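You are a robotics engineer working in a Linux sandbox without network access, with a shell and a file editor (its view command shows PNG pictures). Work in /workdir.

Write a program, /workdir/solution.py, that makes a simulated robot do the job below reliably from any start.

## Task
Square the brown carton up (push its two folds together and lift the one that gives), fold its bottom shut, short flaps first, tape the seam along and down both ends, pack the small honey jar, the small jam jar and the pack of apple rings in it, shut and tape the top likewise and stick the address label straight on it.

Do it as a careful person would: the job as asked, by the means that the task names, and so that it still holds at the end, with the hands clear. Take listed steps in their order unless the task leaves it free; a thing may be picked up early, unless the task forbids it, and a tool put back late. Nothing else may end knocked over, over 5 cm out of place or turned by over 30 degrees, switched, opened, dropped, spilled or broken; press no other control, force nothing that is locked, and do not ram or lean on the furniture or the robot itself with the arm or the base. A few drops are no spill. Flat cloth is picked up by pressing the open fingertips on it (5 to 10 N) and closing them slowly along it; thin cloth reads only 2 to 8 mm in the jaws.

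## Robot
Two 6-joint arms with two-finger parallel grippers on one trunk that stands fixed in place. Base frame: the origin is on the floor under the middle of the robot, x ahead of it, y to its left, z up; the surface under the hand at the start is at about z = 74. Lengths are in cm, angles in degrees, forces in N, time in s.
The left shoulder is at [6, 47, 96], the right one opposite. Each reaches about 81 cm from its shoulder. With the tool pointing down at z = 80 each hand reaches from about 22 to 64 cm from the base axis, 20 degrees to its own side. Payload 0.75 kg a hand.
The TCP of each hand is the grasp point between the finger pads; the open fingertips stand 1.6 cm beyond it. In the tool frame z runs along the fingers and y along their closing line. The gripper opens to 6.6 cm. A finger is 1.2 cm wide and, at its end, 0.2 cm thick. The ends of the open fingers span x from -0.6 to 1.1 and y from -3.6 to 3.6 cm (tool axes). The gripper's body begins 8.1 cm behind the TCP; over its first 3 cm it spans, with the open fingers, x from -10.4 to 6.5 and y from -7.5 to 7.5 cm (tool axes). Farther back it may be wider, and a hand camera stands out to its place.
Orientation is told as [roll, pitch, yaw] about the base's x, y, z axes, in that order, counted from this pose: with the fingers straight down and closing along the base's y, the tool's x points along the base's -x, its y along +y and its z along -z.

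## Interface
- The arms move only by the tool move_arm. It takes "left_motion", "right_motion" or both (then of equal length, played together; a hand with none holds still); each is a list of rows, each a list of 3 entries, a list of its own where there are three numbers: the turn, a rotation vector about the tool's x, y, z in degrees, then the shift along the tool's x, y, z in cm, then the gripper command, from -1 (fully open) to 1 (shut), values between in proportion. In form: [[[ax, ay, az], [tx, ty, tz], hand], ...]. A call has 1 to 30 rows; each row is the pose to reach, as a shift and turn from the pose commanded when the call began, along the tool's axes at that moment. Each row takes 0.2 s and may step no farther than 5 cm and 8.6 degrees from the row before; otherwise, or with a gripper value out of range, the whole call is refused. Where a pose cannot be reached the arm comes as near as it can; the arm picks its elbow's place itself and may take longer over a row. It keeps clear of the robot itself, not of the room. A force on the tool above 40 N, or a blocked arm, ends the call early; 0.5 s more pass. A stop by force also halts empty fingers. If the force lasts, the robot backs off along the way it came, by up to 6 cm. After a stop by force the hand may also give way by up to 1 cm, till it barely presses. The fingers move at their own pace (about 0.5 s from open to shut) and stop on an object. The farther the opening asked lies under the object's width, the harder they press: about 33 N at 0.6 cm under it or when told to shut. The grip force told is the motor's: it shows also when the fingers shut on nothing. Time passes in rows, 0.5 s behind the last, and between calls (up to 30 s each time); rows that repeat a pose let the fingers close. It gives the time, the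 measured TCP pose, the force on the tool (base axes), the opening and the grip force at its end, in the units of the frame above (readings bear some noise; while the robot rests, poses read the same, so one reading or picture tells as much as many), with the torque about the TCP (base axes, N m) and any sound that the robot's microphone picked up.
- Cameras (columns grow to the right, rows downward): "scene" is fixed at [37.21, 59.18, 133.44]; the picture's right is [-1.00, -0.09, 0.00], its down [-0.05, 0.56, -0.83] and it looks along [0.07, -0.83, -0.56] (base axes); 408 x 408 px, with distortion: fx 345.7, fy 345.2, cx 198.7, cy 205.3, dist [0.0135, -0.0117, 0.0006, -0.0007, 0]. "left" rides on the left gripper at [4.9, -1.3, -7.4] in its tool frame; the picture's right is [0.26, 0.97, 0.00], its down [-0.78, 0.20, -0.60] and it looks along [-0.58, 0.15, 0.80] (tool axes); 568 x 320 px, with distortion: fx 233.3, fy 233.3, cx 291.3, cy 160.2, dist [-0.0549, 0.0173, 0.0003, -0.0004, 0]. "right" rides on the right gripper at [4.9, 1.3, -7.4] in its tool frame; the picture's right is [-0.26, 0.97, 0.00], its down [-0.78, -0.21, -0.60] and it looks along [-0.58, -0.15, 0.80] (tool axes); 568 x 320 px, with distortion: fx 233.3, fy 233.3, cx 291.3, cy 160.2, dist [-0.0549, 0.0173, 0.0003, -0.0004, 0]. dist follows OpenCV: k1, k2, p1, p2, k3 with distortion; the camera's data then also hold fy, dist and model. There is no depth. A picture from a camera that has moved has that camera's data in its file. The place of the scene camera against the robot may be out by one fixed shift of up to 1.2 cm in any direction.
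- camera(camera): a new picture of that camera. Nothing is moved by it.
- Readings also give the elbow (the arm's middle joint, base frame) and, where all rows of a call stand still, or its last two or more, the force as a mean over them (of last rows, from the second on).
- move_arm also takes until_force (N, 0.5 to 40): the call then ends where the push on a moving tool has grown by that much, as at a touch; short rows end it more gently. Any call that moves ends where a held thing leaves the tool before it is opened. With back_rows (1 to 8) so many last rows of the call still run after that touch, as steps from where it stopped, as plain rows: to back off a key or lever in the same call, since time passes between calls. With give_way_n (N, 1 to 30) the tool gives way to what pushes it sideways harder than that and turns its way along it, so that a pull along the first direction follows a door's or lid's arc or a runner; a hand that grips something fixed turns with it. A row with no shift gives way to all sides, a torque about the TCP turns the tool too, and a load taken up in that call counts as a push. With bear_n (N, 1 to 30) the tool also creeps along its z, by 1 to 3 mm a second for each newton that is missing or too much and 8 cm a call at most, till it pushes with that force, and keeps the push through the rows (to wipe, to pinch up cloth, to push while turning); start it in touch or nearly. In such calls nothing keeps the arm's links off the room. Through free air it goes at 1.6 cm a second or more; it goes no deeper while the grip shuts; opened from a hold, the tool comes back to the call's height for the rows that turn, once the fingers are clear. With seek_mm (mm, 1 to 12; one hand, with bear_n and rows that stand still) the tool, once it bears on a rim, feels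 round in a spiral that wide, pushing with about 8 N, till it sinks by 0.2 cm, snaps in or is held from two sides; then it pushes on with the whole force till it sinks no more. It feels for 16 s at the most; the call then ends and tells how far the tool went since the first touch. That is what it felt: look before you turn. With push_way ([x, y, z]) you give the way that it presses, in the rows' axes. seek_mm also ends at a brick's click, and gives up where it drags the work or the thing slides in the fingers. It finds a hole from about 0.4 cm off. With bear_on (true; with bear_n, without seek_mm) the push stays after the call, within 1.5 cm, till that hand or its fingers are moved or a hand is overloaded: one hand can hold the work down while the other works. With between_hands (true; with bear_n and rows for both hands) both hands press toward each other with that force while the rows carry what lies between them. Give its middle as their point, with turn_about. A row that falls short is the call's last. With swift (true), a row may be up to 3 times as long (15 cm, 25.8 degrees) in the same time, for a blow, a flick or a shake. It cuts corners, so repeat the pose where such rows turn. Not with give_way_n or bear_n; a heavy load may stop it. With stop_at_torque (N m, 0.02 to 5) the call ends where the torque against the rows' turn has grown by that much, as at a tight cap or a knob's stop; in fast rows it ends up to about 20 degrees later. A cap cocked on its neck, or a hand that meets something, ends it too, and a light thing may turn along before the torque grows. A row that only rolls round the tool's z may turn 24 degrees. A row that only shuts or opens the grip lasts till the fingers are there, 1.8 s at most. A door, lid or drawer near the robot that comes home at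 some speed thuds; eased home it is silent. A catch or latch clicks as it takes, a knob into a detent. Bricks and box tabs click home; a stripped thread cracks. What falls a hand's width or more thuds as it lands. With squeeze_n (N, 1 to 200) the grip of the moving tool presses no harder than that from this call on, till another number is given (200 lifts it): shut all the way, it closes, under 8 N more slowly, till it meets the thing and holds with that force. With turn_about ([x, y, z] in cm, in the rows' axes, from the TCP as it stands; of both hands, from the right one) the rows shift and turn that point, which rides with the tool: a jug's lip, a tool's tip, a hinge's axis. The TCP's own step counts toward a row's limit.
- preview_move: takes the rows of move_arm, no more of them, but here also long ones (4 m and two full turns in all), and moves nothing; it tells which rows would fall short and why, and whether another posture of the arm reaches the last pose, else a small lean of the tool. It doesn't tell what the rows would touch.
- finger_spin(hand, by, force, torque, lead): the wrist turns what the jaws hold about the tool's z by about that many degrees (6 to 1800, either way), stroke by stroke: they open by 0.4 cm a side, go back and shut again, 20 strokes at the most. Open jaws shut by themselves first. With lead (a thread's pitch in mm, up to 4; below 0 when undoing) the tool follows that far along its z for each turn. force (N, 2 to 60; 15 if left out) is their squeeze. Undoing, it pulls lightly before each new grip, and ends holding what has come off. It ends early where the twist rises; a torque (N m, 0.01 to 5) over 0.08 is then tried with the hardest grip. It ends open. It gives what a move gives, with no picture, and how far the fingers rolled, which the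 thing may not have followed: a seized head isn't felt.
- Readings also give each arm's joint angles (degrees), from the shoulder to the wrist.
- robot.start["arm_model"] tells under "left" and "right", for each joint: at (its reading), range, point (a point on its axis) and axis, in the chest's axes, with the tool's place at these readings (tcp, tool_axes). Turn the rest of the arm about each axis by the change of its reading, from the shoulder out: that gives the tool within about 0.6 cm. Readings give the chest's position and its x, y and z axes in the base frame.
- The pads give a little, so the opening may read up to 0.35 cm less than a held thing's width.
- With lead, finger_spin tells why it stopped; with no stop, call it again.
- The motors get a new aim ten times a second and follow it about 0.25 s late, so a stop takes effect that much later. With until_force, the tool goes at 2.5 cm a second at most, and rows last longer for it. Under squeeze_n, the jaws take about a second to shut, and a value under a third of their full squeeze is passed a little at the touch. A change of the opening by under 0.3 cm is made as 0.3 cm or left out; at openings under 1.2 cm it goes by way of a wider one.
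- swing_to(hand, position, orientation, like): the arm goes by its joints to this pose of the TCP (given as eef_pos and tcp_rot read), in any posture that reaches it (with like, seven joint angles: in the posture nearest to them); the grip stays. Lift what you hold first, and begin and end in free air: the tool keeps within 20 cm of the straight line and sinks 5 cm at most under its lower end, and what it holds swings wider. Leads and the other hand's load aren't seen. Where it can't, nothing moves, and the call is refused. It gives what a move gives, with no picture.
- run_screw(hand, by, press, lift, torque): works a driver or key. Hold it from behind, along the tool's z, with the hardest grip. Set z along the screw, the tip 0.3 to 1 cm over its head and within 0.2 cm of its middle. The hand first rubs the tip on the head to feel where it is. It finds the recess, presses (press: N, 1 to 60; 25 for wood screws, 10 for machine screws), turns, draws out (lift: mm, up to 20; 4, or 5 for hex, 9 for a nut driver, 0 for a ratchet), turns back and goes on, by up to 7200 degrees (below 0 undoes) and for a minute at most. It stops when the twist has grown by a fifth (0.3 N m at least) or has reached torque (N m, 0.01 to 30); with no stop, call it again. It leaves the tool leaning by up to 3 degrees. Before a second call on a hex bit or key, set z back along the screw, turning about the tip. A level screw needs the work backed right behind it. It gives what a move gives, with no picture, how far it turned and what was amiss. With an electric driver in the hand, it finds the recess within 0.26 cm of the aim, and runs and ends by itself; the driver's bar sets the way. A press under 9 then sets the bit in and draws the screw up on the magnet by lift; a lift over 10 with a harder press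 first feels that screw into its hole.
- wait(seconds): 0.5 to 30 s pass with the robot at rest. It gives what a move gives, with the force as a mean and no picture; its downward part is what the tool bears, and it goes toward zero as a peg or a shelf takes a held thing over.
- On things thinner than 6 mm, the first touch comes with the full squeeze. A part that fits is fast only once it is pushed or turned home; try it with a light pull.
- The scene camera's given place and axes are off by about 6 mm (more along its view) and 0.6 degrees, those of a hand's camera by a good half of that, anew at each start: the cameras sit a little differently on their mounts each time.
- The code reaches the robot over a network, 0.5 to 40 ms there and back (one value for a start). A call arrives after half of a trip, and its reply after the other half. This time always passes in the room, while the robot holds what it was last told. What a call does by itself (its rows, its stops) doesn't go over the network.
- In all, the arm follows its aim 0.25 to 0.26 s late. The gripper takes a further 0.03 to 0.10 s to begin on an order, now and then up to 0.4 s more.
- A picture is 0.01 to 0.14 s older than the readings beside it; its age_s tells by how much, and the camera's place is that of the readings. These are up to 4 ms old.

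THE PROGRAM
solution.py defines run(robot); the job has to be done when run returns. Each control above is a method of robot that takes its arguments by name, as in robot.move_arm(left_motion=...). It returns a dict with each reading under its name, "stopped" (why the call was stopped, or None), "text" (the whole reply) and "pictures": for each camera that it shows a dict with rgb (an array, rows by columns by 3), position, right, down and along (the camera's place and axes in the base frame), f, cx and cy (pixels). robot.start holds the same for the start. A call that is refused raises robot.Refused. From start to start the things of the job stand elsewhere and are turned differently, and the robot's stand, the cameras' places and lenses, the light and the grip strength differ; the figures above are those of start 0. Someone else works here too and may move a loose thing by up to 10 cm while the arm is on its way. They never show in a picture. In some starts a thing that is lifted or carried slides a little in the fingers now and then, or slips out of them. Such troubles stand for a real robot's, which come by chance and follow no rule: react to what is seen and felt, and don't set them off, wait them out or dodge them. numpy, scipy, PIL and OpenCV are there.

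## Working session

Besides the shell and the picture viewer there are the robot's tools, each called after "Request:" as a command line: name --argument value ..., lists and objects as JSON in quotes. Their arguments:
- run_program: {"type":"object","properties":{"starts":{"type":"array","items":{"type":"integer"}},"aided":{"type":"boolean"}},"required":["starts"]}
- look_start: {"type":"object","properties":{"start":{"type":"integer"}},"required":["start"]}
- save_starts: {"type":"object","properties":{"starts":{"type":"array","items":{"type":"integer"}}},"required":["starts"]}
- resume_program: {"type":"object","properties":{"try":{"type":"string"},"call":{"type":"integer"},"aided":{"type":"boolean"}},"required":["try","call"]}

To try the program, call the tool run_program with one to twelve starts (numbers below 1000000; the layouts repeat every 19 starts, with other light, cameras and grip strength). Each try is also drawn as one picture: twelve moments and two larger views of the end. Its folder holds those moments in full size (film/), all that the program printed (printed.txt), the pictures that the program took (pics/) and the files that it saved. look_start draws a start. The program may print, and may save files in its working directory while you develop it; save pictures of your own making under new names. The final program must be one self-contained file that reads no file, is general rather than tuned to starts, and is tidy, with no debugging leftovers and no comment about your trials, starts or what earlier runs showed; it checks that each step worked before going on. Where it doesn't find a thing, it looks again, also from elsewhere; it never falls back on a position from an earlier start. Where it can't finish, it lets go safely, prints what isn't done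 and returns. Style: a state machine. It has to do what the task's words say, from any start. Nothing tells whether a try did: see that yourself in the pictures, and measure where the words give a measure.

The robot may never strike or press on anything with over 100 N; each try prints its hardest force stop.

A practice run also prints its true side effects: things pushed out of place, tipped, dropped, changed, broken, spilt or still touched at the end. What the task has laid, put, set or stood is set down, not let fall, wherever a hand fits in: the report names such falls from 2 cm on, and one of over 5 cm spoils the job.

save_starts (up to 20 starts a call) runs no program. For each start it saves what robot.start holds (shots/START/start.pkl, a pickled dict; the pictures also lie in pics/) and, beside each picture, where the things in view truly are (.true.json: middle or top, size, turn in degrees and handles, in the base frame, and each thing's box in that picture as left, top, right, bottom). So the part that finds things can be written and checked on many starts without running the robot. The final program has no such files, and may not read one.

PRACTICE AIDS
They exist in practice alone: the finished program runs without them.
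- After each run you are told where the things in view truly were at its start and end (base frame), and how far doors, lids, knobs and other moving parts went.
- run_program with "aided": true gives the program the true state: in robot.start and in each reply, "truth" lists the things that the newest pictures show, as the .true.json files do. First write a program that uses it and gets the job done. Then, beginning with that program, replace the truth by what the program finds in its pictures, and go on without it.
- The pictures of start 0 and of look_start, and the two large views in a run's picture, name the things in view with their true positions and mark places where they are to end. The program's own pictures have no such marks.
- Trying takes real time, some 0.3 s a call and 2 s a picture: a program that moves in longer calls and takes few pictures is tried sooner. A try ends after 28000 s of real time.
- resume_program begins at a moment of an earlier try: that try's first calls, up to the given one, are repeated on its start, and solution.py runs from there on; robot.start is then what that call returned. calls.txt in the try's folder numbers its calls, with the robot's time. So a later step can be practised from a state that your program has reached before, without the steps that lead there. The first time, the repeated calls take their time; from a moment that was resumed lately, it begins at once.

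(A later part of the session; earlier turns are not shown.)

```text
truly, at the start (base frame, cm): brown carton middle [44.7, -15.8, 74.2], turned -116.0 degrees; small honey jar middle [31.9, 17.5, 78.2], turned 61.0 degrees; brown carton inside top [40.9, -13.9, 81.3], turned -116.0 degrees; small jam jar middle [38.3, 14.0, 78.2], turned 61.0 degrees; pack of apple rings middle [44.8, 10.4, 78.3], turned 61.0 degrees; address label middle [56.6, 9.3, 81.5], turned -87.0 degrees; brown carton front bottom flap middle [37.2, -12.1, 74.2], turned to 0.0 degrees (shut 90.0, open 0.0); brown carton left bottom flap middle [38.8, -9.6, 74.8], turned to 0.0 degrees (shut 90.0, open 0.0); brown carton back bottom flap middle [31.1, -24.7, 75.1], turned to 0.0 degrees (shut 90.0, open 0.0); brown carton left wall middle [46.0, -13.1, 74.8], turned to 2.0 degrees (shut 90.0, open 0.0); brown carton back wall middle [38.6, -28.4, 75.1], turned to 178.0 degrees (shut 90.0, open 0.0); brown carton left top flap middle [53.2, -16.5, 74.8], turned to 0.0 degrees (shut 90.0, open 0.0); brown carton front top flap middle [52.3, -19.4, 74.2], turned to 0.0 degrees (shut 90.0, open 0.0); brown carton back top flap middle [46.2, -32.0, 75.1], turned to 0.0 degrees (shut 90.0, open 0.0); farm goods board middle [38.3, 14.0, 74.4], turned 61.0 degrees; label feeder middle [60.1, 9.5, 77.7], turned -87.0 degrees
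truly, at the end (base frame, cm): brown carton middle [45.0, -12.8, 79.0], turned -49.0 degrees; address label middle [41.9, -15.4, 84.0], turned -139.0 degrees; brown carton right top flap middle [44.0, -22.6, 83.4], turned to 90.0 degrees (shut 90.0, open 0.0); brown carton back top flap middle [37.0, -20.0, 83.8], turned to 90.2 degrees (shut 90.0, open 0.0); brown carton right wall middle [46.4, -25.3, 79.0], turned to 89.6 degrees (shut 90.0, open 0.0); red tape gun middle [45.2, -49.1, 76.9], turned 1.0 degrees; brown carton back wall middle [34.3, -22.4, 79.0], turned to 90.4 degrees (shut 90.0, open 0.0); brown carton front top flap middle [42.3, -15.2, 83.8], turned to 90.3 degrees (shut 90.0, open 0.0); brown carton left top flap middle [35.3, -12.6, 83.4], turned to 90.0 degrees (shut 90.0, open 0.0); brown carton left wall middle [32.9, -9.9, 79.0], turned to 89.6 degrees (shut 90.0, open 0.0); label feeder middle [60.1, 9.5, 77.7], turned -87.0 degrees; farm goods board middle [38.4, 14.0, 74.4], turned 61.0 degrees
truly, parts that move: brown carton front bottom flap turns from 90 (shut) to 0 (open) degrees: 0 at the start, 0 to 90.4 on the way, 90.1 at the end; brown carton left bottom flap turns from 90 (shut) to 0 (open) degrees: 0 at the start, -0.1 to 104.9 on the way, 89.8 at the end; brown carton back bottom flap turns from 90 (shut) to 0 (open) degrees: 0 at the start, -1.5 to 90.3 on the way, 90.1 at the end; brown carton left wall turns from 90 (shut) to 0 (open) degrees: 2 at the start, 2 to 135 on the way, 89.6 at the end; brown carton back wall turns from 90 (shut) to 0 (open) degrees: 178 at the start, 45 to 178 on the way, 90.4 at the end; brown carton left top flap turns from 90 (shut) to 0 (open) degrees: 0 at the start, -1.8 to 103 on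 the way, 90 at the end; brown carton front top flap turns from 90 (shut) to 0 (open) degrees: 0 at the start, -1.1 to 90.3 on the way, 90.3 at the end; brown carton back top flap turns from 90 (shut) to 0 (open) degrees: 0 at the start, -0.2 to 90.4 on the way, 90.2 at the end

start 33: the program ran to its end; ended at 1271 s after 825 calls; force stops 1, the hardest at 40 N; side effects: none; picture: runs/074_start33/film.png
truly, at the start (base frame, cm): brown carton middle [51.5, -11.0, 74.2], turned -116.0 degrees; small honey jar middle [43.7, 7.9, 78.2], turned -118.0 degrees; brown carton inside top [47.7, -9.1, 81.3], turned -116.0 degrees; small jam jar middle [37.3, 11.4, 78.2], turned -118.0 degrees; pack of apple rings middle [30.8, 14.9, 78.3], turned -118.0 degrees; address label middle [54.2, 8.3, 81.5], turned -81.0 degrees; farm goods board middle [37.3, 11.4, 74.4], turned -118.0 degrees; brown carton back bottom flap middle [37.8, -19.8, 75.1], turned to 0.0 degrees (shut 90.0, open 0.0); brown carton right bottom flap middle [36.9, -22.7, 74.4], turned to -0.0 degrees (shut 90.0, open 0.0); brown carton front bottom flap middle [44.0, -7.3, 74.2], turned to 0.0 degrees (shut 90.0, open 0.0); label feeder middle [57.7, 8.9, 77.7], turned -81.0 degrees; brown carton left bottom flap middle [45.7, -4.7, 74.8], turned to 0.0 degrees (shut 90.0, open 0.0); brown carton back wall middle [45.4, -23.5, 75.1], turned to 178.0 degrees (shut 90.0, open 0.0); brown carton right wall middle [44.0, -26.2, 74.4], turned to 2.0 degrees (shut 90.0, open 0.0); brown carton left wall middle [52.8, -8.2, 74.8], turned to 2.0 degrees (shut 90.0, open 0.0); brown carton back top flap middle [52.9, -27.2, 75.1], turned to 0.0 degrees (shut 90.0, open 0.0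)
truly, at the end (base frame, cm): brown carton middle [45.1, -13.3, 79.0], turned -51.0 degrees; address label middle [42.0, -15.8, 84.0], turned -141.0 degrees; red tape gun middle [44.9, -46.2, 76.9], turned 18.0 degrees; brown carton right top flap middle [43.6, -23.0, 83.4], turned to 90.0 degrees (shut 90.0, open 0.0); farm goods board middle [36.7, 12.1, 74.4], turned -121.0 degrees; brown carton right wall middle [45.9, -25.8, 79.0], turned to 89.5 degrees (shut 90.0, open 0.0); label feeder middle [57.7, 8.9, 77.7], turned -81.0 degrees; brown carton back top flap middle [36.7, -20.1, 83.8], turned to 90.2 degrees (shut 90.0, open 0.0); brown carton left top flap middle [35.4, -12.6, 83.4], turned to 90.0 degrees (shut 90.0, open 0.0); brown carton front top flap middle [42.3, -15.5, 83.8], turned to 90.3 degrees (shut 90.0, open 0.0); brown carton left wall middle [33.1, -9.9, 79.0], turned to 89.5 degrees (shut 90.0, open 0.0); brown carton back wall middle [33.9, -22.4, 79.0], turned to 90.5 degrees (shut 90.0, open 0.0)
truly, parts that move: brown carton back bottom flap turns from 90 (shut) to 0 (open) degrees: 0 at the start, -1.5 to 90.3 on the way, 90.1 at the end; brown carton right bottom flap turns from 90 (shut) to 0 (open) degrees: -0 at the start, -0 to 104.1 on the way, 89.7 at the end; brown carton front bottom flap turns from 90 (shut) to 0 (open) degrees: 0 at the start, 0 to 90.4 on the way, 90 at the end; brown carton left bottom flap turns from 90 (shut) to 0 (open) degrees: 0 at the start, -0.2 to 102.5 on the way, 89.7 at the end; brown carton back wall turns from 90 (shut) to 0 (open) degrees: 178 at the start, 45 to 178 on the way, 90.5 at the end; brown carton right wall turns from 90 (shut) to 0 (open) degrees: 2 at the start, 2 to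 135 on the way, 89.5 at the end; brown carton left wall turns from 90 (shut) to 0 (open) degrees: 2 at the start, 2 to 135 on the way, 89.5 at the end; brown carton back top flap turns from 90 (shut) to 0 (open) degrees: 0 at the start, -0.4 to 90.4 on the way, 90.2 at the end

start 34: the program ran to its end; ended at 1155 s after 735 calls; force stops 1, the hardest at 40 N; side effects: none; picture: runs/074_start34/film.png
truly, at the start (base frame, cm): brown carton middle [40.4, -7.7, 74.2], turned -78.0 degrees; small honey jar middle [31.3, 22.5, 78.2], turned 41.0 degrees; brown carton inside top [36.3, -8.6, 81.3], turned -78.0 degrees; small jam jar middle [36.1, 17.0, 78.2], turned 41.0 degrees; pack of apple rings middle [40.9, 11.4, 78.3], turned 41.0 degrees; address label middle [52.4, 13.4, 81.5], turned -80.0 degrees; farm goods board middle [36.1, 17.0, 74.4], turned 41.0 degrees; label feeder middle [55.9, 13.9, 77.7], turned -80.0 degrees; brown carton left bottom flap middle [32.0, -6.4, 74.8], turned to 0.0 degrees (shut 90.0, open 0.0); brown carton front bottom flap middle [32.2, -9.5, 74.2], turned to 0.0 degrees (shut 90.0, open 0.0); brown carton left wall middle [39.8, -4.8, 74.8], turned to 2.0 degrees (shut 90.0, open 0.0); brown carton back bottom flap middle [35.1, -23.1, 75.1], turned to 0.0 degrees (shut 90.0, open 0.0); brown carton left top flap middle [47.6, -3.1, 74.8], turned to 0.0 degrees (shut 90.0, open 0.0); brown carton back wall middle [43.3, -21.4, 75.1], turned to 178.0 degrees (shut 90.0, open 0.0); brown carton front top flap middle [48.6, -5.9, 74.2], turned to 0.0 degrees (shut 90.0, open 0.0); brown carton back top flap middle [51.5, -19.6, 75.1], turned to 0.0 degrees (shut 90.0, open 0.0)
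truly, at the end (base frame, cm): brown carton middle [44.3, -13.1, 79.0], turned -49.0 degrees; address label middle [41.5, -15.6, 84.0], turned -138.0 degrees; brown carton right top flap middle [43.3, -22.9, 83.4], turned to 90.0 degrees (shut 90.0, open 0.0); red tape gun middle [41.1, -46.4, 76.9], turned 18.0 degrees; brown carton back top flap middle [36.3, -20.3, 83.8], turned to 90.2 degrees (shut 90.0, open 0.0); brown carton right wall middle [45.7, -25.6, 79.0], turned to 89.6 degrees (shut 90.0, open 0.0); brown carton back wall middle [33.6, -22.7, 79.0], turned to 90.4 degrees (shut 90.0, open 0.0); farm goods board middle [36.1, 17.0, 74.4], turned 41.0 degrees; label feeder middle [55.9, 13.9, 77.7], turned -80.0 degrees; brown carton front top flap middle [41.7, -15.5, 83.8], turned to 90.3 degrees (shut 90.0, open 0.0); brown carton left top flap middle [34.6, -12.9, 83.4], turned to 90.0 degrees (shut 90.0, open 0.0); brown carton left wall middle [32.2, -10.2, 79.0], turned to 89.6 degrees (shut 90.0, open 0.0)
truly, parts that move: brown carton left bottom flap turns from 90 (shut) to 0 (open) degrees: 0 at the start, -0.1 to 100.4 on the way, 89.8 at the end; brown carton front bottom flap turns from 90 (shut) to 0 (open) degrees: 0 at the start, 0 to 90.4 on the way, 90 at the end; brown carton left wall turns from 90 (shut) to 0 (open) degrees: 2 at the start, 2 to 135 on the way, 89.6 at the end; brown carton back bottom flap turns from 90 (shut) to 0 (open) degrees: 0 at the start, -1.5 to 90.4 on the way, 90 at the end; brown carton left top flap turns from 90 (shut) to 0 (open) degrees: 0 at the start, -2.1 to 100.2 on the way, 90 at the end; brown carton back wall turns from 90 (shut) to 0 (open) degrees: 178 at the start, 45 to 178 on the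 way, 90.4 at the end; brown carton front top flap turns from 90 (shut) to 0 (open) degrees: 0 at the start, -0.6 to 90.4 on the way, 90.3 at the end; brown carton back top flap turns from 90 (shut) to 0 (open) degrees: 0 at the start, -1.1 to 90.4 on the way, 90.2 at the end

start 37: the program ran to its end; ended at 1160 s after 758 calls; force stops 0; side effects: none; picture: runs/074_start37/film.png
truly, at the start (base frame, cm): brown carton middle [45.4, -8.2, 74.2], turned -89.0 degrees; small honey jar middle [47.6, 20.8, 78.2], turned -74.0 degrees; brown carton inside top [41.2, -8.2, 81.3], turned -89.0 degrees; small jam jar middle [40.6, 18.8, 78.2], turned -74.0 degrees; pack of apple rings middle [33.5, 16.8, 78.3], turned -74.0 degrees; address label middle [57.8, 16.4, 81.5], turned -90.0 degrees; farm goods board middle [40.6, 18.8, 74.4], turned -74.0 degrees; brown carton left bottom flap middle [37.3, -5.3, 74.8], turned to 0.0 degrees (shut 90.0, open 0.0); brown carton front bottom flap middle [37.0, -8.3, 74.2], turned to 0.0 degrees (shut 90.0, open 0.0); brown carton back bottom flap middle [37.1, -22.3, 75.1], turned to 0.0 degrees (shut 90.0, open 0.0); brown carton left wall middle [45.3, -5.2, 74.8], turned to 2.0 degrees (shut 90.0, open 0.0); brown carton right bottom flap middle [37.5, -25.3, 74.4], turned to -0.0 degrees (shut 90.0, open 0.0); label feeder middle [61.3, 16.4, 77.7], turned -90.0 degrees; brown carton back wall middle [45.5, -22.2, 75.1], turned to 178.0 degrees (shut 90.0, open 0.0); brown carton right wall middle [45.5, -25.2, 74.4], turned to 2.0 degrees (shut 90.0, open 0.0); brown carton left top flap middle [53.3, -5.1, 74.8], turned to 0.0 degrees (shut 90.0, open 0.0)
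truly, at the end (base frame, cm): brown carton middle [45.5, -12.9, 79.0], turned -49.0 degrees; address label middle [42.5, -15.6, 84.0], turned -139.0 degrees; red tape gun middle [47.4, -42.1, 76.9], turned -10.0 degrees; brown carton right top flap middle [44.4, -22.6, 83.4], turned to 89.9 degrees (shut 90.0, open 0.0); farm goods board middle [40.6, 18.8, 74.4], turned -74.0 degrees; brown carton right wall middle [46.7, -25.3, 79.0], turned to 89.5 degrees (shut 90.0, open 0.0); brown carton back top flap middle [37.4, -20.0, 83.8], turned to 90.2 degrees (shut 90.0, open 0.0); label feeder middle [61.3, 16.4, 77.7], turned -90.0 degrees; brown carton left top flap middle [35.8, -12.6, 83.4], turned to 89.9 degrees (shut 90.0, open 0.0); brown carton back wall middle [34.7, -22.3, 79.0], turned to 90.5 degrees (shut 90.0, open 0.0); brown carton front top flap middle [42.8, -15.2, 83.8], turned to 90.3 degrees (shut 90.0, open 0.0); brown carton left wall middle [33.4, -9.9, 79.0], turned to 89.5 degrees (shut 90.0, open 0.0)
truly, parts that move: brown carton left bottom flap turns from 90 (shut) to 0 (open) degrees: 0 at the start, -0.1 to 102.5 on the way, 89.7 at the end; brown carton front bottom flap turns from 90 (shut) to 0 (open) degrees: 0 at the start, 0 to 90.4 on the way, 90 at the end; brown carton back bottom flap turns from 90 (shut) to 0 (open) degrees: 0 at the start, -1.5 to 90.3 on the way, 90 at the end; brown carton left wall turns from 90 (shut) to 0 (open) degrees: 2 at the start, 2 to 135 on the way, 89.5 at the end; brown carton right bottom flap turns from 90 (shut) to 0 (open) degrees: -0 at the start, -0.1 to 104.4 on the way, 89.7 at the end; brown carton back wall turns from 90 (shut) to 0 (open) degrees: 178 at the start, 45 to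 178 on the way, 90.5 at the end; brown carton right wall turns from 90 (shut) to 0 (open) degrees: 2 at the start, 2 to 135 on the way, 89.5 at the end; brown carton left top flap turns from 90 (shut) to 0 (open) degrees: 0 at the start, -2.5 to 102.3 on the way, 89.9 at the end

start 20: the program ran to its end; ended at 1138 s after 723 calls; force stops 1, the hardest at 42 N; side effects: none; picture: runs/074_start20/film.png
truly, at the start (base frame, cm): brown carton middle [49.2, -13.9, 74.2], turned -112.0 degrees; small honey jar middle [34.6, 4.4, 78.2], turned -168.0 degrees; brown carton inside top [45.3, -12.3, 81.3], turned -112.0 degrees; small jam jar middle [33.1, 11.5, 78.2], turned -168.0 degrees; pack of apple rings middle [31.5, 18.7, 78.3], turned -168.0 degrees; address label middle [53.9, 9.0, 81.5], turned -63.0 degrees; brown carton back bottom flap middle [36.2, -23.7, 75.1], turned to 0.0 degrees (shut 90.0, open 0.0); farm goods board middle [33.1, 11.5, 74.4], turned -168.0 degrees; brown carton front bottom flap middle [41.5, -10.7, 74.2], turned to 0.0 degrees (shut 90.0, open 0.0); brown carton back wall middle [43.9, -26.8, 75.1], turned to 178.0 degrees (shut 90.0, open 0.0); brown carton left bottom flap middle [43.0, -8.1, 74.8], turned to 0.0 degrees (shut 90.0, open 0.0); brown carton left wall middle [50.4, -11.1, 74.8], turned to 2.0 degrees (shut 90.0, open 0.0); brown carton back top flap middle [51.7, -30.0, 75.1], turned to 0.0 degrees (shut 90.0, open 0.0); brown carton front top flap middle [57.0, -17.0, 74.2], turned to 0.0 degrees (shut 90.0, open 0.0); brown carton left top flap middle [57.8, -14.1, 74.8], turned to 0.0 degrees (shut 90.0, open 0.0); label feeder middle [57.0, 10.6, 77.7], turned -63.0 degrees
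truly, at the end (base frame, cm): brown carton middle [44.5, -13.4, 79.0], turned -51.0 degrees; address label middle [41.3, -16.0, 84.0], turned -140.0 degrees; brown carton right top flap middle [43.1, -23.1, 83.4], turned to 90.0 degrees (shut 90.0, open 0.0); red tape gun middle [45.4, -46.0, 76.9], turned 5.0 degrees; brown carton back top flap middle [36.2, -20.3, 83.8], turned to 90.2 degrees (shut 90.0, open 0.0); brown carton right wall middle [45.4, -25.9, 79.0], turned to 89.7 degrees (shut 90.0, open 0.0); brown carton front top flap middle [41.7, -15.7, 83.8], turned to 90.3 degrees (shut 90.0, open 0.0); brown carton back wall middle [33.4, -22.5, 79.0], turned to 90.3 degrees (shut 90.0, open 0.0); brown carton left top flap middle [34.8, -12.8, 83.4], turned to 90.0 degrees (shut 90.0, open 0.0); brown carton left wall middle [32.5, -10.1, 79.0], turned to 89.7 degrees (shut 90.0, open 0.0); label feeder middle [57.0, 10.6, 77.7], turned -63.0 degrees
truly, parts that move: brown carton back bottom flap turns from 90 (shut) to 0 (open) degrees: 0 at the start, -1.4 to 90.3 on the way, 90.2 at the end; brown carton front bottom flap turns from 90 (shut) to 0 (open) degrees: 0 at the start, 0 to 90.4 on the way, 90.2 at the end; brown carton back wall turns from 90 (shut) to 0 (open) degrees: 178 at the start, 45 to 178 on the way, 90.3 at the end; brown carton left bottom flap turns from 90 (shut) to 0 (open) degrees: 0 at the start, -0.2 to 101.1 on the way, 89.8 at the end; brown carton left wall turns from 90 (shut) to 0 (open) degrees: 2 at the start, 2 to 135 on the way, 89.7 at the end; brown carton back top flap turns from 90 (shut) to 0 (open) degrees: 0 at the start, -0.3 to 90.4 on the way, 90.2 at the end; brown carton front top flap turns from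 90 (shut) to 0 (open) degrees: 0 at the start, -0.2 to 90.4 on the way, 90.3 at the end; brown carton left top flap turns from 90 (shut) to 0 (open) degrees: 0 at the start, -3.2 to 101.1 on the way, 90 at the end

start 21: the program ran to its end; ended at 1124 s after 730 calls; force stops 2, the hardest at 40 N; side effects: none; picture: runs/074_start21/film.png
truly, at the start (base frame, cm): brown carton middle [49.8, -20.9, 74.2], turned -117.0 degrees; small honey jar middle [46.8, 2.5, 78.2], turned -99.0 degrees; brown carton inside top [46.1, -19.0, 81.3], turned -117.0 degrees; small jam jar middle [39.6, 3.7, 78.2], turned -99.0 degrees; pack of apple rings middle [32.3, 4.8, 78.3], turned -99.0 degrees; address label middle [56.6, -0.7, 81.5], turned -88.0 degrees; brown carton back wall middle [43.4, -33.4, 75.1], turned to 178.0 degrees (shut 90.0, open 0.0); brown carton back top flap middle [50.8, -37.2, 75.1], turned to 0.0 degrees (shut 90.0, open 0.0); brown carton back bottom flap middle [35.9, -29.5, 75.1], turned to 0.0 degrees (shut 90.0, open 0.0); brown carton right bottom flap middle [34.9, -32.4, 74.4], turned to -0.0 degrees (shut 90.0, open 0.0); farm goods board middle [39.6, 3.7, 74.4], turned -99.0 degrees; brown carton front top flap middle [57.2, -24.8, 74.2], turned to 0.0 degrees (shut 90.0, open 0.0); brown carton left wall middle [51.2, -18.3, 74.8], turned to 2.0 degrees (shut 90.0, open 0.0); brown carton front bottom flap middle [42.4, -17.1, 74.2], turned to 0.0 degrees (shut 90.0, open 0.0); brown carton left top flap middle [58.3, -21.9, 74.8], turned to 0.0 degrees (shut 90.0, open 0.0); brown carton left bottom flap middle [44.1, -14.6, 74.8], turned to 0.0 degrees (shut 90.0, open 0.0)
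truly, at the end (base frame, cm): brown carton middle [47.9, -13.1, 79.0], turned -52.0 degrees; address label middle [45.1, -15.2, 84.0], turned -141.0 degrees; brown carton right top flap middle [46.3, -22.9, 83.4], turned to 90.0 degrees (shut 90.0, open 0.0); brown carton back top flap middle [39.5, -19.9, 83.8], turned to 90.2 degrees (shut 90.0, open 0.0); brown carton right wall middle [48.5, -25.7, 79.0], turned to 89.2 degrees (shut 90.0, open 0.0); brown carton back wall middle [36.6, -22.0, 79.0], turned to 90.8 degrees (shut 90.0, open 0.0); brown carton front top flap middle [45.1, -15.3, 83.8], turned to 90.3 degrees (shut 90.0, open 0.0); farm goods board middle [39.6, 3.7, 74.4], turned -99.0 degrees; brown carton left top flap middle [38.3, -12.3, 83.4], turned to 90.0 degrees (shut 90.0, open 0.0); red tape gun middle [45.0, -60.4, 76.9], turned 22.0 degrees; brown carton left wall middle [36.1, -9.5, 79.0], turned to 89.2 degrees (shut 90.0, open 0.0); label feeder middle [60.1, -0.6, 77.7], turned -88.0 degrees
truly, parts that move: brown carton back wall turns from 90 (shut) to 0 (open) degrees: 178 at the start, 45 to 178 on the way, 90.8 at the end; brown carton back top flap turns from 90 (shut) to 0 (open) degrees: 0 at the start, -1.5 to 90.4 on the way, 90.2 at the end; brown carton back bottom flap turns from 90 (shut) to 0 (open) degrees: 0 at the start, -1.5 to 90.3 on the way, 90.2 at the end; brown carton right bottom flap turns from 90 (shut) to 0 (open) degrees: -0 at the start, -0.3 to 107 on the way, 89.7 at the end; brown carton front top flap turns from 90 (shut) to 0 (open) degrees: 0 at the start, -1 to 90.4 on the way, 90.3 at the end; brown carton left wall turns from 90 (shut) to 0 (open) degrees: 2 at the start, 2 to 135 on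 the way, 89.2 at the end; brown carton front bottom flap turns from 90 (shut) to 0 (open) degrees: 0 at the start, 0 to 90.4 on the way, 90.1 at the end; brown carton left top flap turns from 90 (shut) to 0 (open) degrees: 0 at the start, -0.7 to 102.8 on the way, 90 at the end

start 28: the program ran to its end; ended at 1255 s after 816 calls; force stops 1, the hardest at 40 N; side effects: none; picture: runs/074_start28/film.png
truly, at the start (base frame, cm): brown carton middle [44.7, -21.6, 74.2], turned -103.0 degrees; small honey jar middle [46.3, 4.3, 78.2], turned -87.0 degrees; brown carton inside top [40.6, -20.7, 81.3], turned -103.0 degrees; small jam jar middle [39.0, 3.9, 78.2], turned -87.0 degrees; pack of apple rings middle [31.7, 3.6, 78.3], turned -87.0 degrees; address label middle [57.9, 2.1, 81.5], turned -116.0 degrees; farm goods board middle [39.0, 3.9, 74.4], turned -87.0 degrees; brown carton left bottom flap middle [37.6, -16.9, 74.8], turned to 0.0 degrees (shut 90.0, open 0.0); brown carton back bottom flap middle [33.5, -33.4, 75.1], turned to 0.0 degrees (shut 90.0, open 0.0); brown carton back wall middle [41.7, -35.2, 75.1], turned to 178.0 degrees (shut 90.0, open 0.0); label feeder middle [61.1, 0.5, 77.7], turned -116.0 degrees; brown carton front bottom flap middle [36.5, -19.7, 74.2], turned to 0.0 degrees (shut 90.0, open 0.0); brown carton left wall middle [45.4, -18.7, 74.8], turned to 2.0 degrees (shut 90.0, open 0.0); brown carton back top flap middle [49.8, -37.1, 75.1], turned to 0.0 degrees (shut 90.0, open 0.0); brown carton front top flap middle [52.9, -23.4, 74.2], turned to 0.0 degrees (shut 90.0, open 0.0); brown carton left top flap middle [53.2, -20.4, 74.8], turned to 0.0 degrees (shut 90.0, open 0.0)
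truly, at the end (base frame, cm): brown carton middle [44.8, -13.6, 79.0], turned -50.0 degrees; address label middle [41.8, -16.1, 84.0], turned -140.0 degrees; brown carton right top flap middle [43.7, -23.3, 83.4], turned to 90.0 degrees (shut 90.0, open 0.0); brown carton back top flap middle [36.7, -20.6, 83.8], turned to 90.2 degrees (shut 90.0, open 0.0); brown carton right wall middle [46.0, -26.0, 79.0], turned to 89.7 degrees (shut 90.0, open 0.0); brown carton back wall middle [33.9, -22.9, 79.0], turned to 90.3 degrees (shut 90.0, open 0.0); brown carton front top flap middle [42.1, -15.9, 83.8], turned to 90.3 degrees (shut 90.0, open 0.0); red tape gun middle [47.8, -53.2, 76.9], turned -2.0 degrees; brown carton left top flap middle [35.1, -13.2, 83.4], turned to 90.0 degrees (shut 90.0, open 0.0); farm goods board middle [39.1, 3.9, 74.4], turned -87.0 degrees; brown carton left wall middle [32.8, -10.5, 79.0], turned to 89.7 degrees (shut 90.0, open 0.0)
truly, parts that move: brown carton left bottom flap turns from 90 (shut) to 0 (open) degrees: 0 at the start, -0.1 to 101.8 on the way, 89.8 at the end; brown carton back bottom flap turns from 90 (shut) to 0 (open) degrees: 0 at the start, -1.5 to 90.3 on the way, 90 at the end; brown carton back wall turns from 90 (shut) to 0 (open) degrees: 178 at the start, 45 to 178 on the way, 90.3 at the end; brown carton front bottom flap turns from 90 (shut) to 0 (open) degrees: 0 at the start, 0 to 90.4 on the way, 90.2 at the end; brown carton left wall turns from 90 (shut) to 0 (open) degrees: 2 at the start, 2 to 135 on the way, 89.7 at the end; brown carton back top flap turns from 90 (shut) to 0 (open) degrees: 0 at the start, 0 to 90.4 on the way, 90.2 at the end; brown carton front top flap turns from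 90 (shut) to 0 (open) degrees: 0 at the start, -1.2 to 90.4 on the way, 90.3 at the end; brown carton left top flap turns from 90 (shut) to 0 (open) degrees: 0 at the start, -2.5 to 101.5 on the way, 90 at the end

start 29: the program ran to its end; ended at 1232 s after 824 calls; force stops 0; side effects: none; picture: runs/074_start29/film.png
truly, at the start (base frame, cm): brown carton middle [51.5, -4.3, 74.2], turned -94.0 degrees; small honey jar middle [37.1, 23.2, 78.2], turned -23.0 degrees; brown carton inside top [47.3, -4.1, 81.3], turned -94.0 degrees; small jam jar middle [34.2, 16.5, 78.2], turned -23.0 degrees; pack of apple rings middle [31.3, 9.7, 78.3], turned -23.0 degrees; address label middle [53.9, 15.6, 81.5], turned -79.0 degrees; brown carton front bottom flap middle [43.1, -3.8, 74.2], turned to 0.0 degrees (shut 90.0, open 0.0); brown carton back bottom flap middle [42.3, -17.8, 75.1], turned to 0.0 degrees (shut 90.0, open 0.0); brown carton left bottom flap middle [43.7, -0.8, 74.8], turned to 0.0 degrees (shut 90.0, open 0.0); farm goods board middle [34.2, 16.5, 74.4], turned -23.0 degrees; brown carton left wall middle [51.7, -1.3, 74.8], turned to 2.0 degrees (shut 90.0, open 0.0); brown carton back wall middle [50.6, -18.3, 75.1], turned to 178.0 degrees (shut 90.0, open 0.0); label feeder middle [57.3, 16.3, 77.7], turned -79.0 degrees; brown carton left top flap middle [59.7, -1.8, 74.8], turned to 0.0 degrees (shut 90.0, open 0.0); brown carton front top flap middle [59.9, -4.8, 74.2], turned to 0.0 degrees (shut 90.0, open 0.0); brown carton back top flap middle [59.0, -18.8, 75.1], turned to 0.0 degrees (shut 90.0, open 0.0)
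truly, at the end (base frame, cm): brown carton middle [44.9, -12.8, 79.0], turned -49.0 degrees; address label middle [41.9, -15.1, 84.0], turned -139.0 degrees; brown carton right top flap middle [43.8, -22.5, 83.4], turned to 90.0 degrees (shut 90.0, open 0.0); red tape gun middle [43.5, -37.6, 76.9], turned 4.0 degrees; brown carton back top flap middle [36.8, -19.8, 83.8], turned to 90.2 degrees (shut 90.0, open 0.0); brown carton right wall middle [46.1, -25.2, 79.0], turned to 89.7 degrees (shut 90.0, open 0.0); brown carton back wall middle [34.1, -22.2, 79.0], turned to 90.3 degrees (shut 90.0, open 0.0); brown carton front top flap middle [42.2, -15.1, 83.8], turned to 90.3 degrees (shut 90.0, open 0.0); brown carton left top flap middle [35.2, -12.4, 83.4], turned to 90.0 degrees (shut 90.0, open 0.0); brown carton left wall middle [32.9, -9.7, 79.0], turned to 89.7 degrees (shut 90.0, open 0.0)
truly, parts that move: brown carton front bottom flap turns from 90 (shut) to 0 (open) degrees: 0 at the start, -0.3 to 90.4 on the way, 90.2 at the end; brown carton back bottom flap turns from 90 (shut) to 0 (open) degrees: 0 at the start, -1.5 to 90.3 on the way, 90 at the end; brown carton left bottom flap turns from 90 (shut) to 0 (open) degrees: 0 at the start, -0.2 to 112.5 on the way, 89.9 at the end; brown carton left wall turns from 90 (shut) to 0 (open) degrees: 2 at the start, 2 to 135 on the way, 89.7 at the end; brown carton back wall turns from 90 (shut) to 0 (open) degrees: 178 at the start, 45 to 178 on the way, 90.3 at the end; brown carton left top flap turns from 90 (shut) to 0 (open) degrees: 0 at the start, -1.5 to 103.9 on the way, 90 at the end; brown carton front top flap turns from 90 (shut) to 0 (open) degrees: 0 at the start, -0.7 to 90.3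 on the way, 90.3 at the end; brown carton back top flap turns from 90 (shut) to 0 (open) degrees: 0 at the start, -0.8 to 90.4 on the way, 90.2 at the end

start 51: the program ran to its end; ended at 1231 s after 801 calls; force stops 0; side effects: none; picture: runs/074_start51/film.png
truly, at the start (base frame, cm): brown carton middle [44.7, -8.0, 74.2], turned -107.0 degrees; small honey jar middle [31.6, 25.7, 78.2], turned 45.0 degrees; brown carton inside top [40.7, -6.8, 81.3], turned -107.0 degrees; small jam jar middle [36.8, 20.5, 78.2], turned 45.0 degrees; pack of apple rings middle [42.0, 15.3, 78.3], turned 45.0 degrees; address label middle [57.9, 17.6, 81.5], turned -91.0 degrees; brown carton left bottom flap middle [37.9, -2.8, 74.8], turned to 0.0 degrees (shut 90.0, open 0.0); brown carton front bottom flap middle [36.7, -5.5, 74.2], turned to 0.0 degrees (shut 90.0, open 0.0); brown carton back bottom flap middle [32.6, -18.9, 75.1], turned to 0.0 degrees (shut 90.0, open 0.0); brown carton left wall middle [45.6, -5.1, 74.8], turned to 2.0 degrees (shut 90.0, open 0.0); brown carton back wall middle [40.6, -21.4, 75.1], turned to 178.0 degrees (shut 90.0, open 0.0); brown carton right bottom flap middle [32.1, -21.9, 74.4], turned to -0.0 degrees (shut 90.0, open 0.0); brown carton right wall middle [39.7, -24.3, 74.4], turned to 2.0 degrees (shut 90.0, open 0.0); brown carton left top flap middle [53.2, -7.5, 74.8], turned to 0.0 degrees (shut 90.0, open 0.0); brown carton front top flap middle [52.7, -10.5, 74.2], turned to 0.0 degrees (shut 90.0, open 0.0); brown carton back top flap middle [48.6, -23.8, 75.1], turned to 0.0 degrees (shut 90.0, open 0.0)
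truly, at the end (base frame, cm): brown carton middle [45.3, -12.9, 79.0], turned -49.0 degrees; address label middle [42.3, -15.6, 84.0], turned -139.0 degrees; red tape gun middle [45.9, -41.5, 76.9], turned 19.0 degrees; brown carton right top flap middle [44.2, -22.7, 83.4], turned to 89.9 degrees (shut 90.0, open 0.0); farm goods board middle [36.8, 20.5, 74.4], turned 45.0 degrees; brown carton right wall middle [46.5, -25.4, 79.0], turned to 89.6 degrees (shut 90.0, open 0.0); label feeder middle [61.4, 17.5, 77.7], turned -91.0 degrees; brown carton back top flap middle [37.1, -20.1, 83.8], turned to 90.2 degrees (shut 90.0, open 0.0); brown carton left top flap middle [35.5, -12.6, 83.4], turned to 89.9 degrees (shut 90.0, open 0.0); brown carton front top flap middle [42.6, -15.3, 83.8], turned to 90.3 degrees (shut 90.0, open 0.0); brown carton back wall middle [34.4, -22.4, 79.0], turned to 90.4 degrees (shut 90.0, open 0.0); brown carton left wall middle [33.2, -10.0, 79.0], turned to 89.6 degrees (shut 90.0, open 0.0)
truly, parts that move: brown carton left bottom flap turns from 90 (shut) to 0 (open) degrees: 0 at the start, -0.1 to 100.3 on the way, 89.7 at the end; brown carton front bottom flap turns from 90 (shut) to 0 (open) degrees: 0 at the start, 0 to 90.4 on the way, 90 at the end; brown carton back bottom flap turns from 90 (shut) to 0 (open) degrees: 0 at the start, -1.5 to 90.3 on the way, 90.1 at the end; brown carton left wall turns from 90 (shut) to 0 (open) degrees: 2 at the start, 2 to 135 on the way, 89.6 at the end; brown carton back wall turns from 90 (shut) to 0 (open) degrees: 178 at the start, 45 to 178 on the way, 90.4 at the end; brown carton right bottom flap turns from 90 (shut) to 0 (open) degrees: -0 at the start, -0.1 to 104.6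 on the way, 89.8 at the end; brown carton right wall turns from 90 (shut) to 0 (open) degrees: 2 at the start, 2 to 135 on the way, 89.6 at the end; brown carton left top flap turns from 90 (shut) to 0 (open) degrees: 0 at the start, -0.3 to 101.2 on the way, 89.9 at the end
```

```bash
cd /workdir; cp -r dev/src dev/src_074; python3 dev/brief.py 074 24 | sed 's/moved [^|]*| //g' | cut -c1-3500
```

```text
== 24 (L5) 38m 65 survey off(-0.8 -0.2 -0.4) | take_stock | 106(52.9 -26.7 -91.7 2.0) | 128 align true(42.7 -24.5 -56.9 2.0) true(42.2 -24.6 -55.3 2.0) true(42.1 -24.7 -55.0 2.0) | 133(41.6 -25.1 -55.0 2.0) | 151 align true(42.2 -24.8 -51.7 2.0) true(42.1 -24.6 -48.9 2.0) | 156(41.7 -24.5 -47.4 2.0) | align | !! 169 square:1584 row 21 (left hand):  at 41 N | 171 square cf77/69(-0.6 0.1 0.2 -8.6) | 186 overbend cf147/137(0.2 -0.0 1.4 -5.7) | 191(46.0 -28.3 -47.6 91.2) | stand_up | 215(38.9 -16.7 -50.5)(91 0 -0 0 0) | fold_short | 234(38.4 -16.4 -51.3)(91 0 59 0 0) | fold_short | 253(39.2 -16.6 -48.3)(92 -0 59 -0 57) | fold_far_long | 276(40.0 -17.7 -48.5)(91 47 87 -0 86) | fold_near_long | 295(40.3 -17.4 -48.5)(90 47 86 48 87) | 306 press_shut true(40.1 -17.4 -48.4)(90 90 90 90 90) | take_gun | 345 tape ..r.r..r.rrrr....rrrr.rr..r..-0.5|r.-2.4|.-3.3|r.-3.8|.-4.4|.-4.8|.-5.8|.-5.7|s.-5.5|.-5.1|. | !! 351 return_gun:1816 heard: thud | row 18 (right hand): the held thing left the tool; the commanded pose is now the measured one | @return_gun:1816/lay_gun_down:1799 | >> return_gun: stopped in row 18 (right hand): the held thing left the tool; the commanded pose is now the mea | return_gun | 354 LOST tape | @take_stock:1465/find_things:1300 | >> take_stock: not found: tape gun | 408 take_stock ERR tape(11.3 25.7 58.1) | 408 LOST tape | @take_stock:1465/find_things:1300 |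 >>same | 460 take_stock ERR tape(11.4 25.8 59.1) | 460 LOST tape | @take_stock:1465/find_things:1300 | >>same | 516 take_stock ERR tape(11.4 25.8 59.1) | 516 LOST tape | @take_stock:1465/find_things:1300 | >>same | 567 take_stock ERR tape(11.4 25.8 59.1) | 567 LOST tape | @take_stock:1465/find_things:1300 | >>same | 625 take_stock ERR tape(11.4 25.8 59.1) | 625 LOST tape | @take_stock:1465/find_things:1300 | >>same | 680 take_stock ERR tape(11.4 25.8 59.1) | 680 LOST tape | @take_stock:1465/find_things:1300 | >>same | 731 take_stock ERR tape(11.4 25.8 59.1) | 731 LOST tape | @take_stock:1465/find_things:1300 | >>same | 784 take_stock ERR tape(11.4 25.8 59.1) | 784 LOST tape | @take_stock:1465/find_things:1300 | >>same | 838 take_stock ERR tape(11.4 25.8 59.1) | 838 LOST tape | @take_stock:1465/find_things:1300 | >>same | 892 take_stock ERR tape(11.4 25.8 59.1) | 892 LOST tape | @take_stock:1465/find_things:1300 | >>same | 943 take_stock ERR tape(11.4 25.8 59.1) | 943 LOST tape | @take_stock:1465/find_things:1300 | >>same | 999 take_stock ERR tape(11.4 25.8 59.1) | 999 LOST tape | @take_stock:1465/find_things:1300 | >>same | 1055 take_stock ERR tape(11.4 25.8 59.1) | 1055 LOST tape | @take_stock:1465/find_things:1300 | >>same | 1109 take_stock ERR tape(11.4 25.8 59.1) | 1109 LOST tape | @take_stock:1465/find_things:1300 | >>same | 1162 take_stock ERR tape(11.4 25.8 59.1) | 1162 LOST tape | >> take_stock: tried too often | 1162 take_stock ERR tape(11.4 25.8 59.1) | >> Not finished: its bottom is not taped shut; the goods are not all packed; its top is not taped shut; the la | give_up
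```

```bash
cd /workdir && for s in 26 27 31 33 34 37 20 21 28 29 51; do echo "== $s"; grep -E '^>>|!!|tape>|label yaw|label\(|ERR|LOST|TILT| cf' runs/074_start$s/full.txt | sed -e 's/true([^)]*)//' -e 's/ [0-9]*m / /' | cut -c1-150; done
```

```text
== 26
141 square>overbend cf183/176(-0.2 0.1 -0.6 -7.9)
153 overbend>assess cf133/131(0.1 0.4 -0.4 -6.2)
  !! 169 swing_to refused it found no way there; nothing moved
315 tape>return_gun ..r.r...rrr....rrrr.rr..r..-0.5|r.-2.2|.-3.1|r.-3.6|.-4.3|.-4.7|.-5.7|.-5.6|.-5.3|.-4.9|s.
340 check_tape>assess (53 60 60 54 57 54 55 54 55 54 52 53 30 28) (90 90 90 90 90)
650 tape>return_gun ..r.r...rrrr....rrrr.rr..r..-0.4|r.-2.2|.-2.9|r.-3.5|.-4.2|sr.-4.5|r.-5.6|.-5.6|s.-5.4|.-4.9|.
675 check_tape>assess (33 37 63 58 57 57 56 56 57 54 49 48 33 28) (90 90 90 90 90)
>> Done. The label lies 0 degrees off the seam's direction.
732 check_label>done label(-0.2 0.1 -0.1) yaw0.7 (90 90 90 90 90)
== 27
143 square>overbend cf195/261(0.2 0.0 0.1 -8.1) cf155/168(0.8 0.6 -1.0 -6.8)
157 overbend>assess cf100/112(0.4 0.7 -1.5 -8.9)
340 tape>return_gun ..r.r...rrr....rrrr.rr..r..-0.6|r.-2.3|.-3.4|r.-3.9|.-4.3|.-4.8|.-5.7|.-5.7|s.-5.6|.-5.1|.
366 check_tape>assess (68 68 63 60 61 62 59 58 59 59 57 59 29 24) (90 90 90 90 90)
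  !! 379 turn_over:1866 row 9 (left hand): the arm was blocked (hand on something outside); the commanded pose is now the measured one
  !! 380 turn_over:1866 row 5 (left hand): the arm was blocked (hand on something outside); the commanded pose is now the measured one
  !! 381 turn_over:1866 row 7 (left hand): the arm was blocked (hand on something outside); the commanded pose is now the measured one
685 tape>return_gun ..r.r...rrr....rrrr.rr..r..-0.4|r.-2.2|.-3.2|r.-3.7|.-4.3|sr.-4.8|.-5.8|.-5.8|s.-5.6|.-5.0|.
712 check_tape>assess (61 63 67 64 62 62 61 61 57 55 54 54 31 26) (90 90 90 90 90)
>> Done. The label lies 0 degrees off the seam's direction.
766 check_label>done label(-0.1 -0.1 -0.1) yaw-0.9 (90 90 90 90 90)
== 31
  !! 203 square:1584 row 22 (left hand):  at 40 N
205 square>overbend cf134/141(-0.2 0.2 -0.3 -6.8) cf136/141(0.4 -0.6 5.9 -2.0)
218 overbend>assess cf148/149(0.1 -0.0 0.5 -5.4)
378 tape>return_gun ..r.r..r.rrrr....rrrr.rr..r..-0.4|r.-2.5|r.-3.3|.-3.7|.-4.4|.-4.8|.-5.8|.-5.7|s.-5.4|.-5.0|.
403 check_tape>assess (54 61 63 60 61 60 60 58 59 58 60 60 32 27) (90 90 90 90 90)
>> put_in: the pack of apple rings had to be looked for anew
766 tape>return_gun ..r.r..r.rrrr....rrrr.rr..r..-0.5|r.-2.5|r.-3.2|.-3.9|sr.-4.3|.-4.8|r.-5.7|.-5.7|.-5.3|.-5.0|s.
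790 check_tape>assess (29 41 64 62 63 60 59 56 58 58 57 59 29 24) (90 90 90 90 90)
>> Done. The label lies 1 degrees off the seam's direction.
846 check_label>done label(-0.2 -0.1 -0.0) yaw-0.5 (90 90 90 90 90)
== 33
179 square>overbend cf90/92(-0.2 0.1 -0.2 -8.7) cf92/91(-0.3 0.1 0.3 -5.7)
194 overbend>assess cf139/139(-0.3 0.2 0.4 -8.6)
357 tape>return_gun ..r.r...rrrr....rrrr.rr..r..-0.5|r.-2.3|.-3.4|r.-3.8|.-4.2|.-4.7|.-5.9|.-5.7|s.-5.6|.-5.1|.
382 check_tape>assess (43 48 59 55 56 56 56 56 56 56 57 57 33 31) (90 90 90 90 90)
  !! 398 turn_over:1870 row 5 (right hand):  at 40 N
586 assess>fold_short (90 1 58 -0 0) ERR(-0.0 -0.0 -0.1 -0.0)(-0 1 -57 1 1)
606 assess>fold_short (90 1 60 -0 0) ERR(-0.0 0.0 -0.1 -0.0)(-0 1 -60 1 1)
737 tape>return_gun ..r.r...rrrr....rrrr.rr..r..-0.5|r.-2.4|.-3.2|r.-3.8|.-4.2|sr.-4.7|r.-5.8|.-5.8|.-5.5|.-5.2|s.
764 check_tape>assess (30 33 62 58 60 58 58 58 58 58 57 54 42 41) (90 90 90 90 90)
>> Done. The label lies 0 degrees off the seam's direction.
825 check_label>done label(-0.0 -0.1 -0.1) yaw0.3 (90 90 90 90 90)
== 34
  !! 150 square:1584 row 15 (left hand):  at 40 N
152 square>overbend cf200/206(-0.2 0.0 -0.2 -7.1) cf167/199(0.8 -0.8 0.4 2.5)
324 tape>return_gun ..r.r...rrrr....rrrr.rr..r..-0.3|r.-2.3|r.-3.4|.-3.8|.-4.5|.-4.8|.-5.7|.-5.6|.-5.4|.-5.3|s.
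349 check_tape>assess (29 33 62 60 60 59 60 59 58 57 56 55 27 23) (90 90 90 90 90)
655 tape>return_gun ..r.r...rrrr....rrrr.rr..r..-0.2|r.-2.3|.-3.1|r.-3.7|sr.-4.4|.-4.8|.-5.6|.-5.6|.-5.5|.-5.1|s.
679 check_tape>assess (23 22 63 59 60 60 59 59 58 55 52 47 31 27) (90 90 90 90 90)
>> Done. The label lies 1 degrees off the seam's direction.
735 check_label>done label(-0.1 0.1 -0.2) yaw1.0 (90 90 90 90 90)
== 37
151 square>overbend cf88/89(0.1 0.2 -0.0 -9.9) cf88/102(0.4 0.5 -0.4 -5.2)
164 overbend>assess cf126/126(0.4 0.3 -0.2 -5.6)
329 tape>return_gun ..r.r..r.rrrr....rrr.rr..r..-0.5|r.-2.3|.-3.3|r.-3.9|.-4.3|.-4.8|.-5.8|.-5.6|.-5.6|.-5.2|s.
355 check_tape>assess (42 48 62 57 58 57 59 57 59 56 58 56 35 32) (90 90 90 90 90)
  !! 367 turn_over:1866 row 9 (left hand): the arm was blocked (hand on something outside); the commanded pose is now the measured one
  !! 368 turn_over:1866 row 6 (left hand): the arm was blocked (hand on something outside); the commanded pose is now the measured one
672 tape>return_gun ..r.r...rrrr....rrr.rr..r..-0.5|r.-2.3|.-3.3|r.-3.8|sr.-4.3|.-4.9|r.-5.8|.-5.7|.-5.5|.-5.2|s.
700 check_tape>assess (23 26 61 61 62 61 60 60 61 57 57 55 52 48) (90 90 90 90 90)
>> Done. The label lies 0 degrees off the seam's direction.
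758 check_label>done label(-0.0 -0.1 -0.1) yaw0.4 (90 90 90 90 90)
== 20
  !! 146 square:1584 row 13 (left hand):  at 42 N
148 square>overbend cf128/136(-0.3 0.4 0.1 -5.9) cf125/134(0.7 -0.2 6.1 -1.8)
322 tape>return_gun ..r.r...rrrr....rrr.rr..r..-0.6|r.-2.4|r.-3.5|.-4.0|.-4.6|.-5.0|.-5.8|.-5.8|s.-5.6|.-5.1|.
347 check_tape>assess (56 65 62 61 62 64 59 60 58 58 56 60 25 22) (90 90 90 90 90)
639 tape>return_gun ..r.r...rrr....rrr.rr..r..-0.5|r.-2.1|.-3.3|r.-3.8|.-4.3|sr.-5.0|.-5.7|.-5.8|s.-5.6|.-5.1|.
666 check_tape>assess (22 28 62 60 61 59 62 61 61 59 56 55 32 29) (90 90 90 90 90)
>> Done. The label lies 1 degrees off the seam's direction.
723 check_label>done label(-0.0 -0.2 -0.2) yaw0.7 (90 90 90 90 90)
== 21
120 take_stock>assess ERR label(-0.5 0.4 -0.8)
185 square>overbend cf125/126(-0.1 0.1 -0.2 -5.6)
  !! 191 overbend:1599 row 25 (right hand):  at 40 N
200 overbend>assess cf96/94(-0.1 0.1 1.2 -8.9)
358 tape>return_gun ..r.r...rrrrr....rrrr.rr.r...-0.4|r.-2.4|r.-3.2|.-3.8|.-4.4|.-4.7|.-5.8|.-5.7|.-5.4|.-5.0|s.
386 check_tape>assess (44 44 67 64 62 58 64 63 64 60 60 61 43 39) (90 90 90 90 90)
  !! 403 turn_over:1871 row 2 (left hand):  at 40 N
>> turn_over: stopped in row 2 (left hand): the force on the tool passed its limit at 40 N (the readings are from after the stop); the commanded pose 
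652 tape>return_gun ..r.r..r.rrrr....rrrr.rr..r..-0.5|r.-2.4|.-3.2|r.-3.8|sr.-4.3|.-4.8|.-5.7|.-5.8|s.-5.4|.-4.9|.
676 check_tape>assess (26 35 61 58 61 59 60 58 59 59 60 57 28 24) (89 90 90 90 90)
>> Done. The label lies 1 degrees off the seam's direction.
730 check_label>done label(-0.2 0.4 -0.2) yaw1.7 (89 90 90 90 90)
== 28
247 square>overbend cf137/141(-0.2 0.3 -0.3 -8.1) cf141/131(-0.2 0.2 1.5 -5.1)
  !! 254 overbend:1600 stopped (right hand):  at 40 N
261 overbend>assess cf140/151(-0.2 0.3 0.6 -8.3)
419 tape>return_gun ..r.r...rrrr....rrrr.rr..r..-0.5|r.-2.1|r.-3.4|.-4.0|.-4.5|.-5.0|.-5.9|.-5.6|s.-5.5|.-5.0|.
445 check_tape>assess (69 70 69 64 63 61 64 64 60 62 61 60 32 26) (90 90 90 90 90)
450 assess>take_stock LOST tape (90 90 90 90 90)
738 tape>return_gun ..r.r...rrrr....rrrr.rr..r..-0.4|r.-2.2|.-3.1|r.-3.6|.-4.1|sr.-4.7|.-5.8|.-5.7|.-5.4|.-4.9|s.
763 check_tape>assess (48 53 67 63 64 64 62 60 62 60 58 60 28 22) (90 90 90 90 90)
>> Done. The label lies 0 degrees off the seam's direction.
816 check_label>done label(-0.1 -0.1 -0.1) yaw-0.4 (90 90 90 90 90)
== 29
187 square>overbend cf186/188(0.0 0.2 -0.1 -7.2) cf169/187(0.3 0.2 -0.8 -5.0)
200 overbend>assess cf190/189(0.2 0.4 -0.9 -7.3)
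269 assess>fold_short (93 -2 59 -0 58) ERR(-0.0 -0.2 -0.8 0.0)(-0 2 -9 0 -57)
399 tape>return_gun ..r.r...rrr....rrrr.rr..r..-0.5|r.-2.2|r.-3.4|.-3.7|.-4.2|.-4.6|.-5.7|.-5.7|s.-5.3|.-4.9|.
424 check_tape>assess (61 74 64 62 58 60 61 60 59 59 57 56 31 25) (90 90 90 90 90)
738 tape>return_gun ..r.r...rrr.r...rrrr.rr..r..-0.4|.-1.0|.-1.2|.-1.4|.-1.6|.-1.9|.-2.4|.-1.9|.-1.1|.-0.5|s.
765 check_tape>assess (8 51 69 61 62 60 62 63 58 61 55 53 26 22) (90 90 90 90 90)
>> Done. The label lies 0 degrees off the seam's direction.
824 check_label>done label(-0.4 0.1 -0.2) yaw0.7 (90 90 90 90 90)
== 51
201 square>overbend cf104/94(-0.1 0.3 -0.1 -8.1) cf129/122(0.1 0.5 -1.2 -6.2)
214 overbend>assess cf148/144(0.1 0.4 -0.9 -7.1)
  !! 230 swing_to refused it found no way there; nothing moved
380 tape>return_gun ..r.r...rrr....rrrr.rr..r..-0.5|r.-2.3|.-3.3|r.-3.8|.-4.2|.-4.8|.-5.7|.-5.6|.-5.5|.-5.0|s.
405 check_tape>assess (47 53 69 65 66 65 62 65 61 62 61 62 37 33) (90 90 90 90 90)
  !! 417 turn_over:1866 row 9 (left hand): the arm was blocked (hand on something outside); the commanded pose is now the measured one
717 tape>return_gun ..r.r...rrr....rrrr.rr..r..-0.5|r.-2.2|.-3.1|r.-3.5|.-4.2|sr.-4.7|.-5.7|.-5.6|s.-5.5|.-5.0|.
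743 check_tape>assess (22 30 66 66 69 64 66 65 64 66 62 61 39 31) (90 90 90 90 90)
  !! 765 swing_to refused it found no way there; nothing moved
>> Done. The label lies 0 degrees off the seam's direction.
801 check_label>done label(-0.0 -0.1 -0.1) yaw0.2 (90 90 90 90 90)
```

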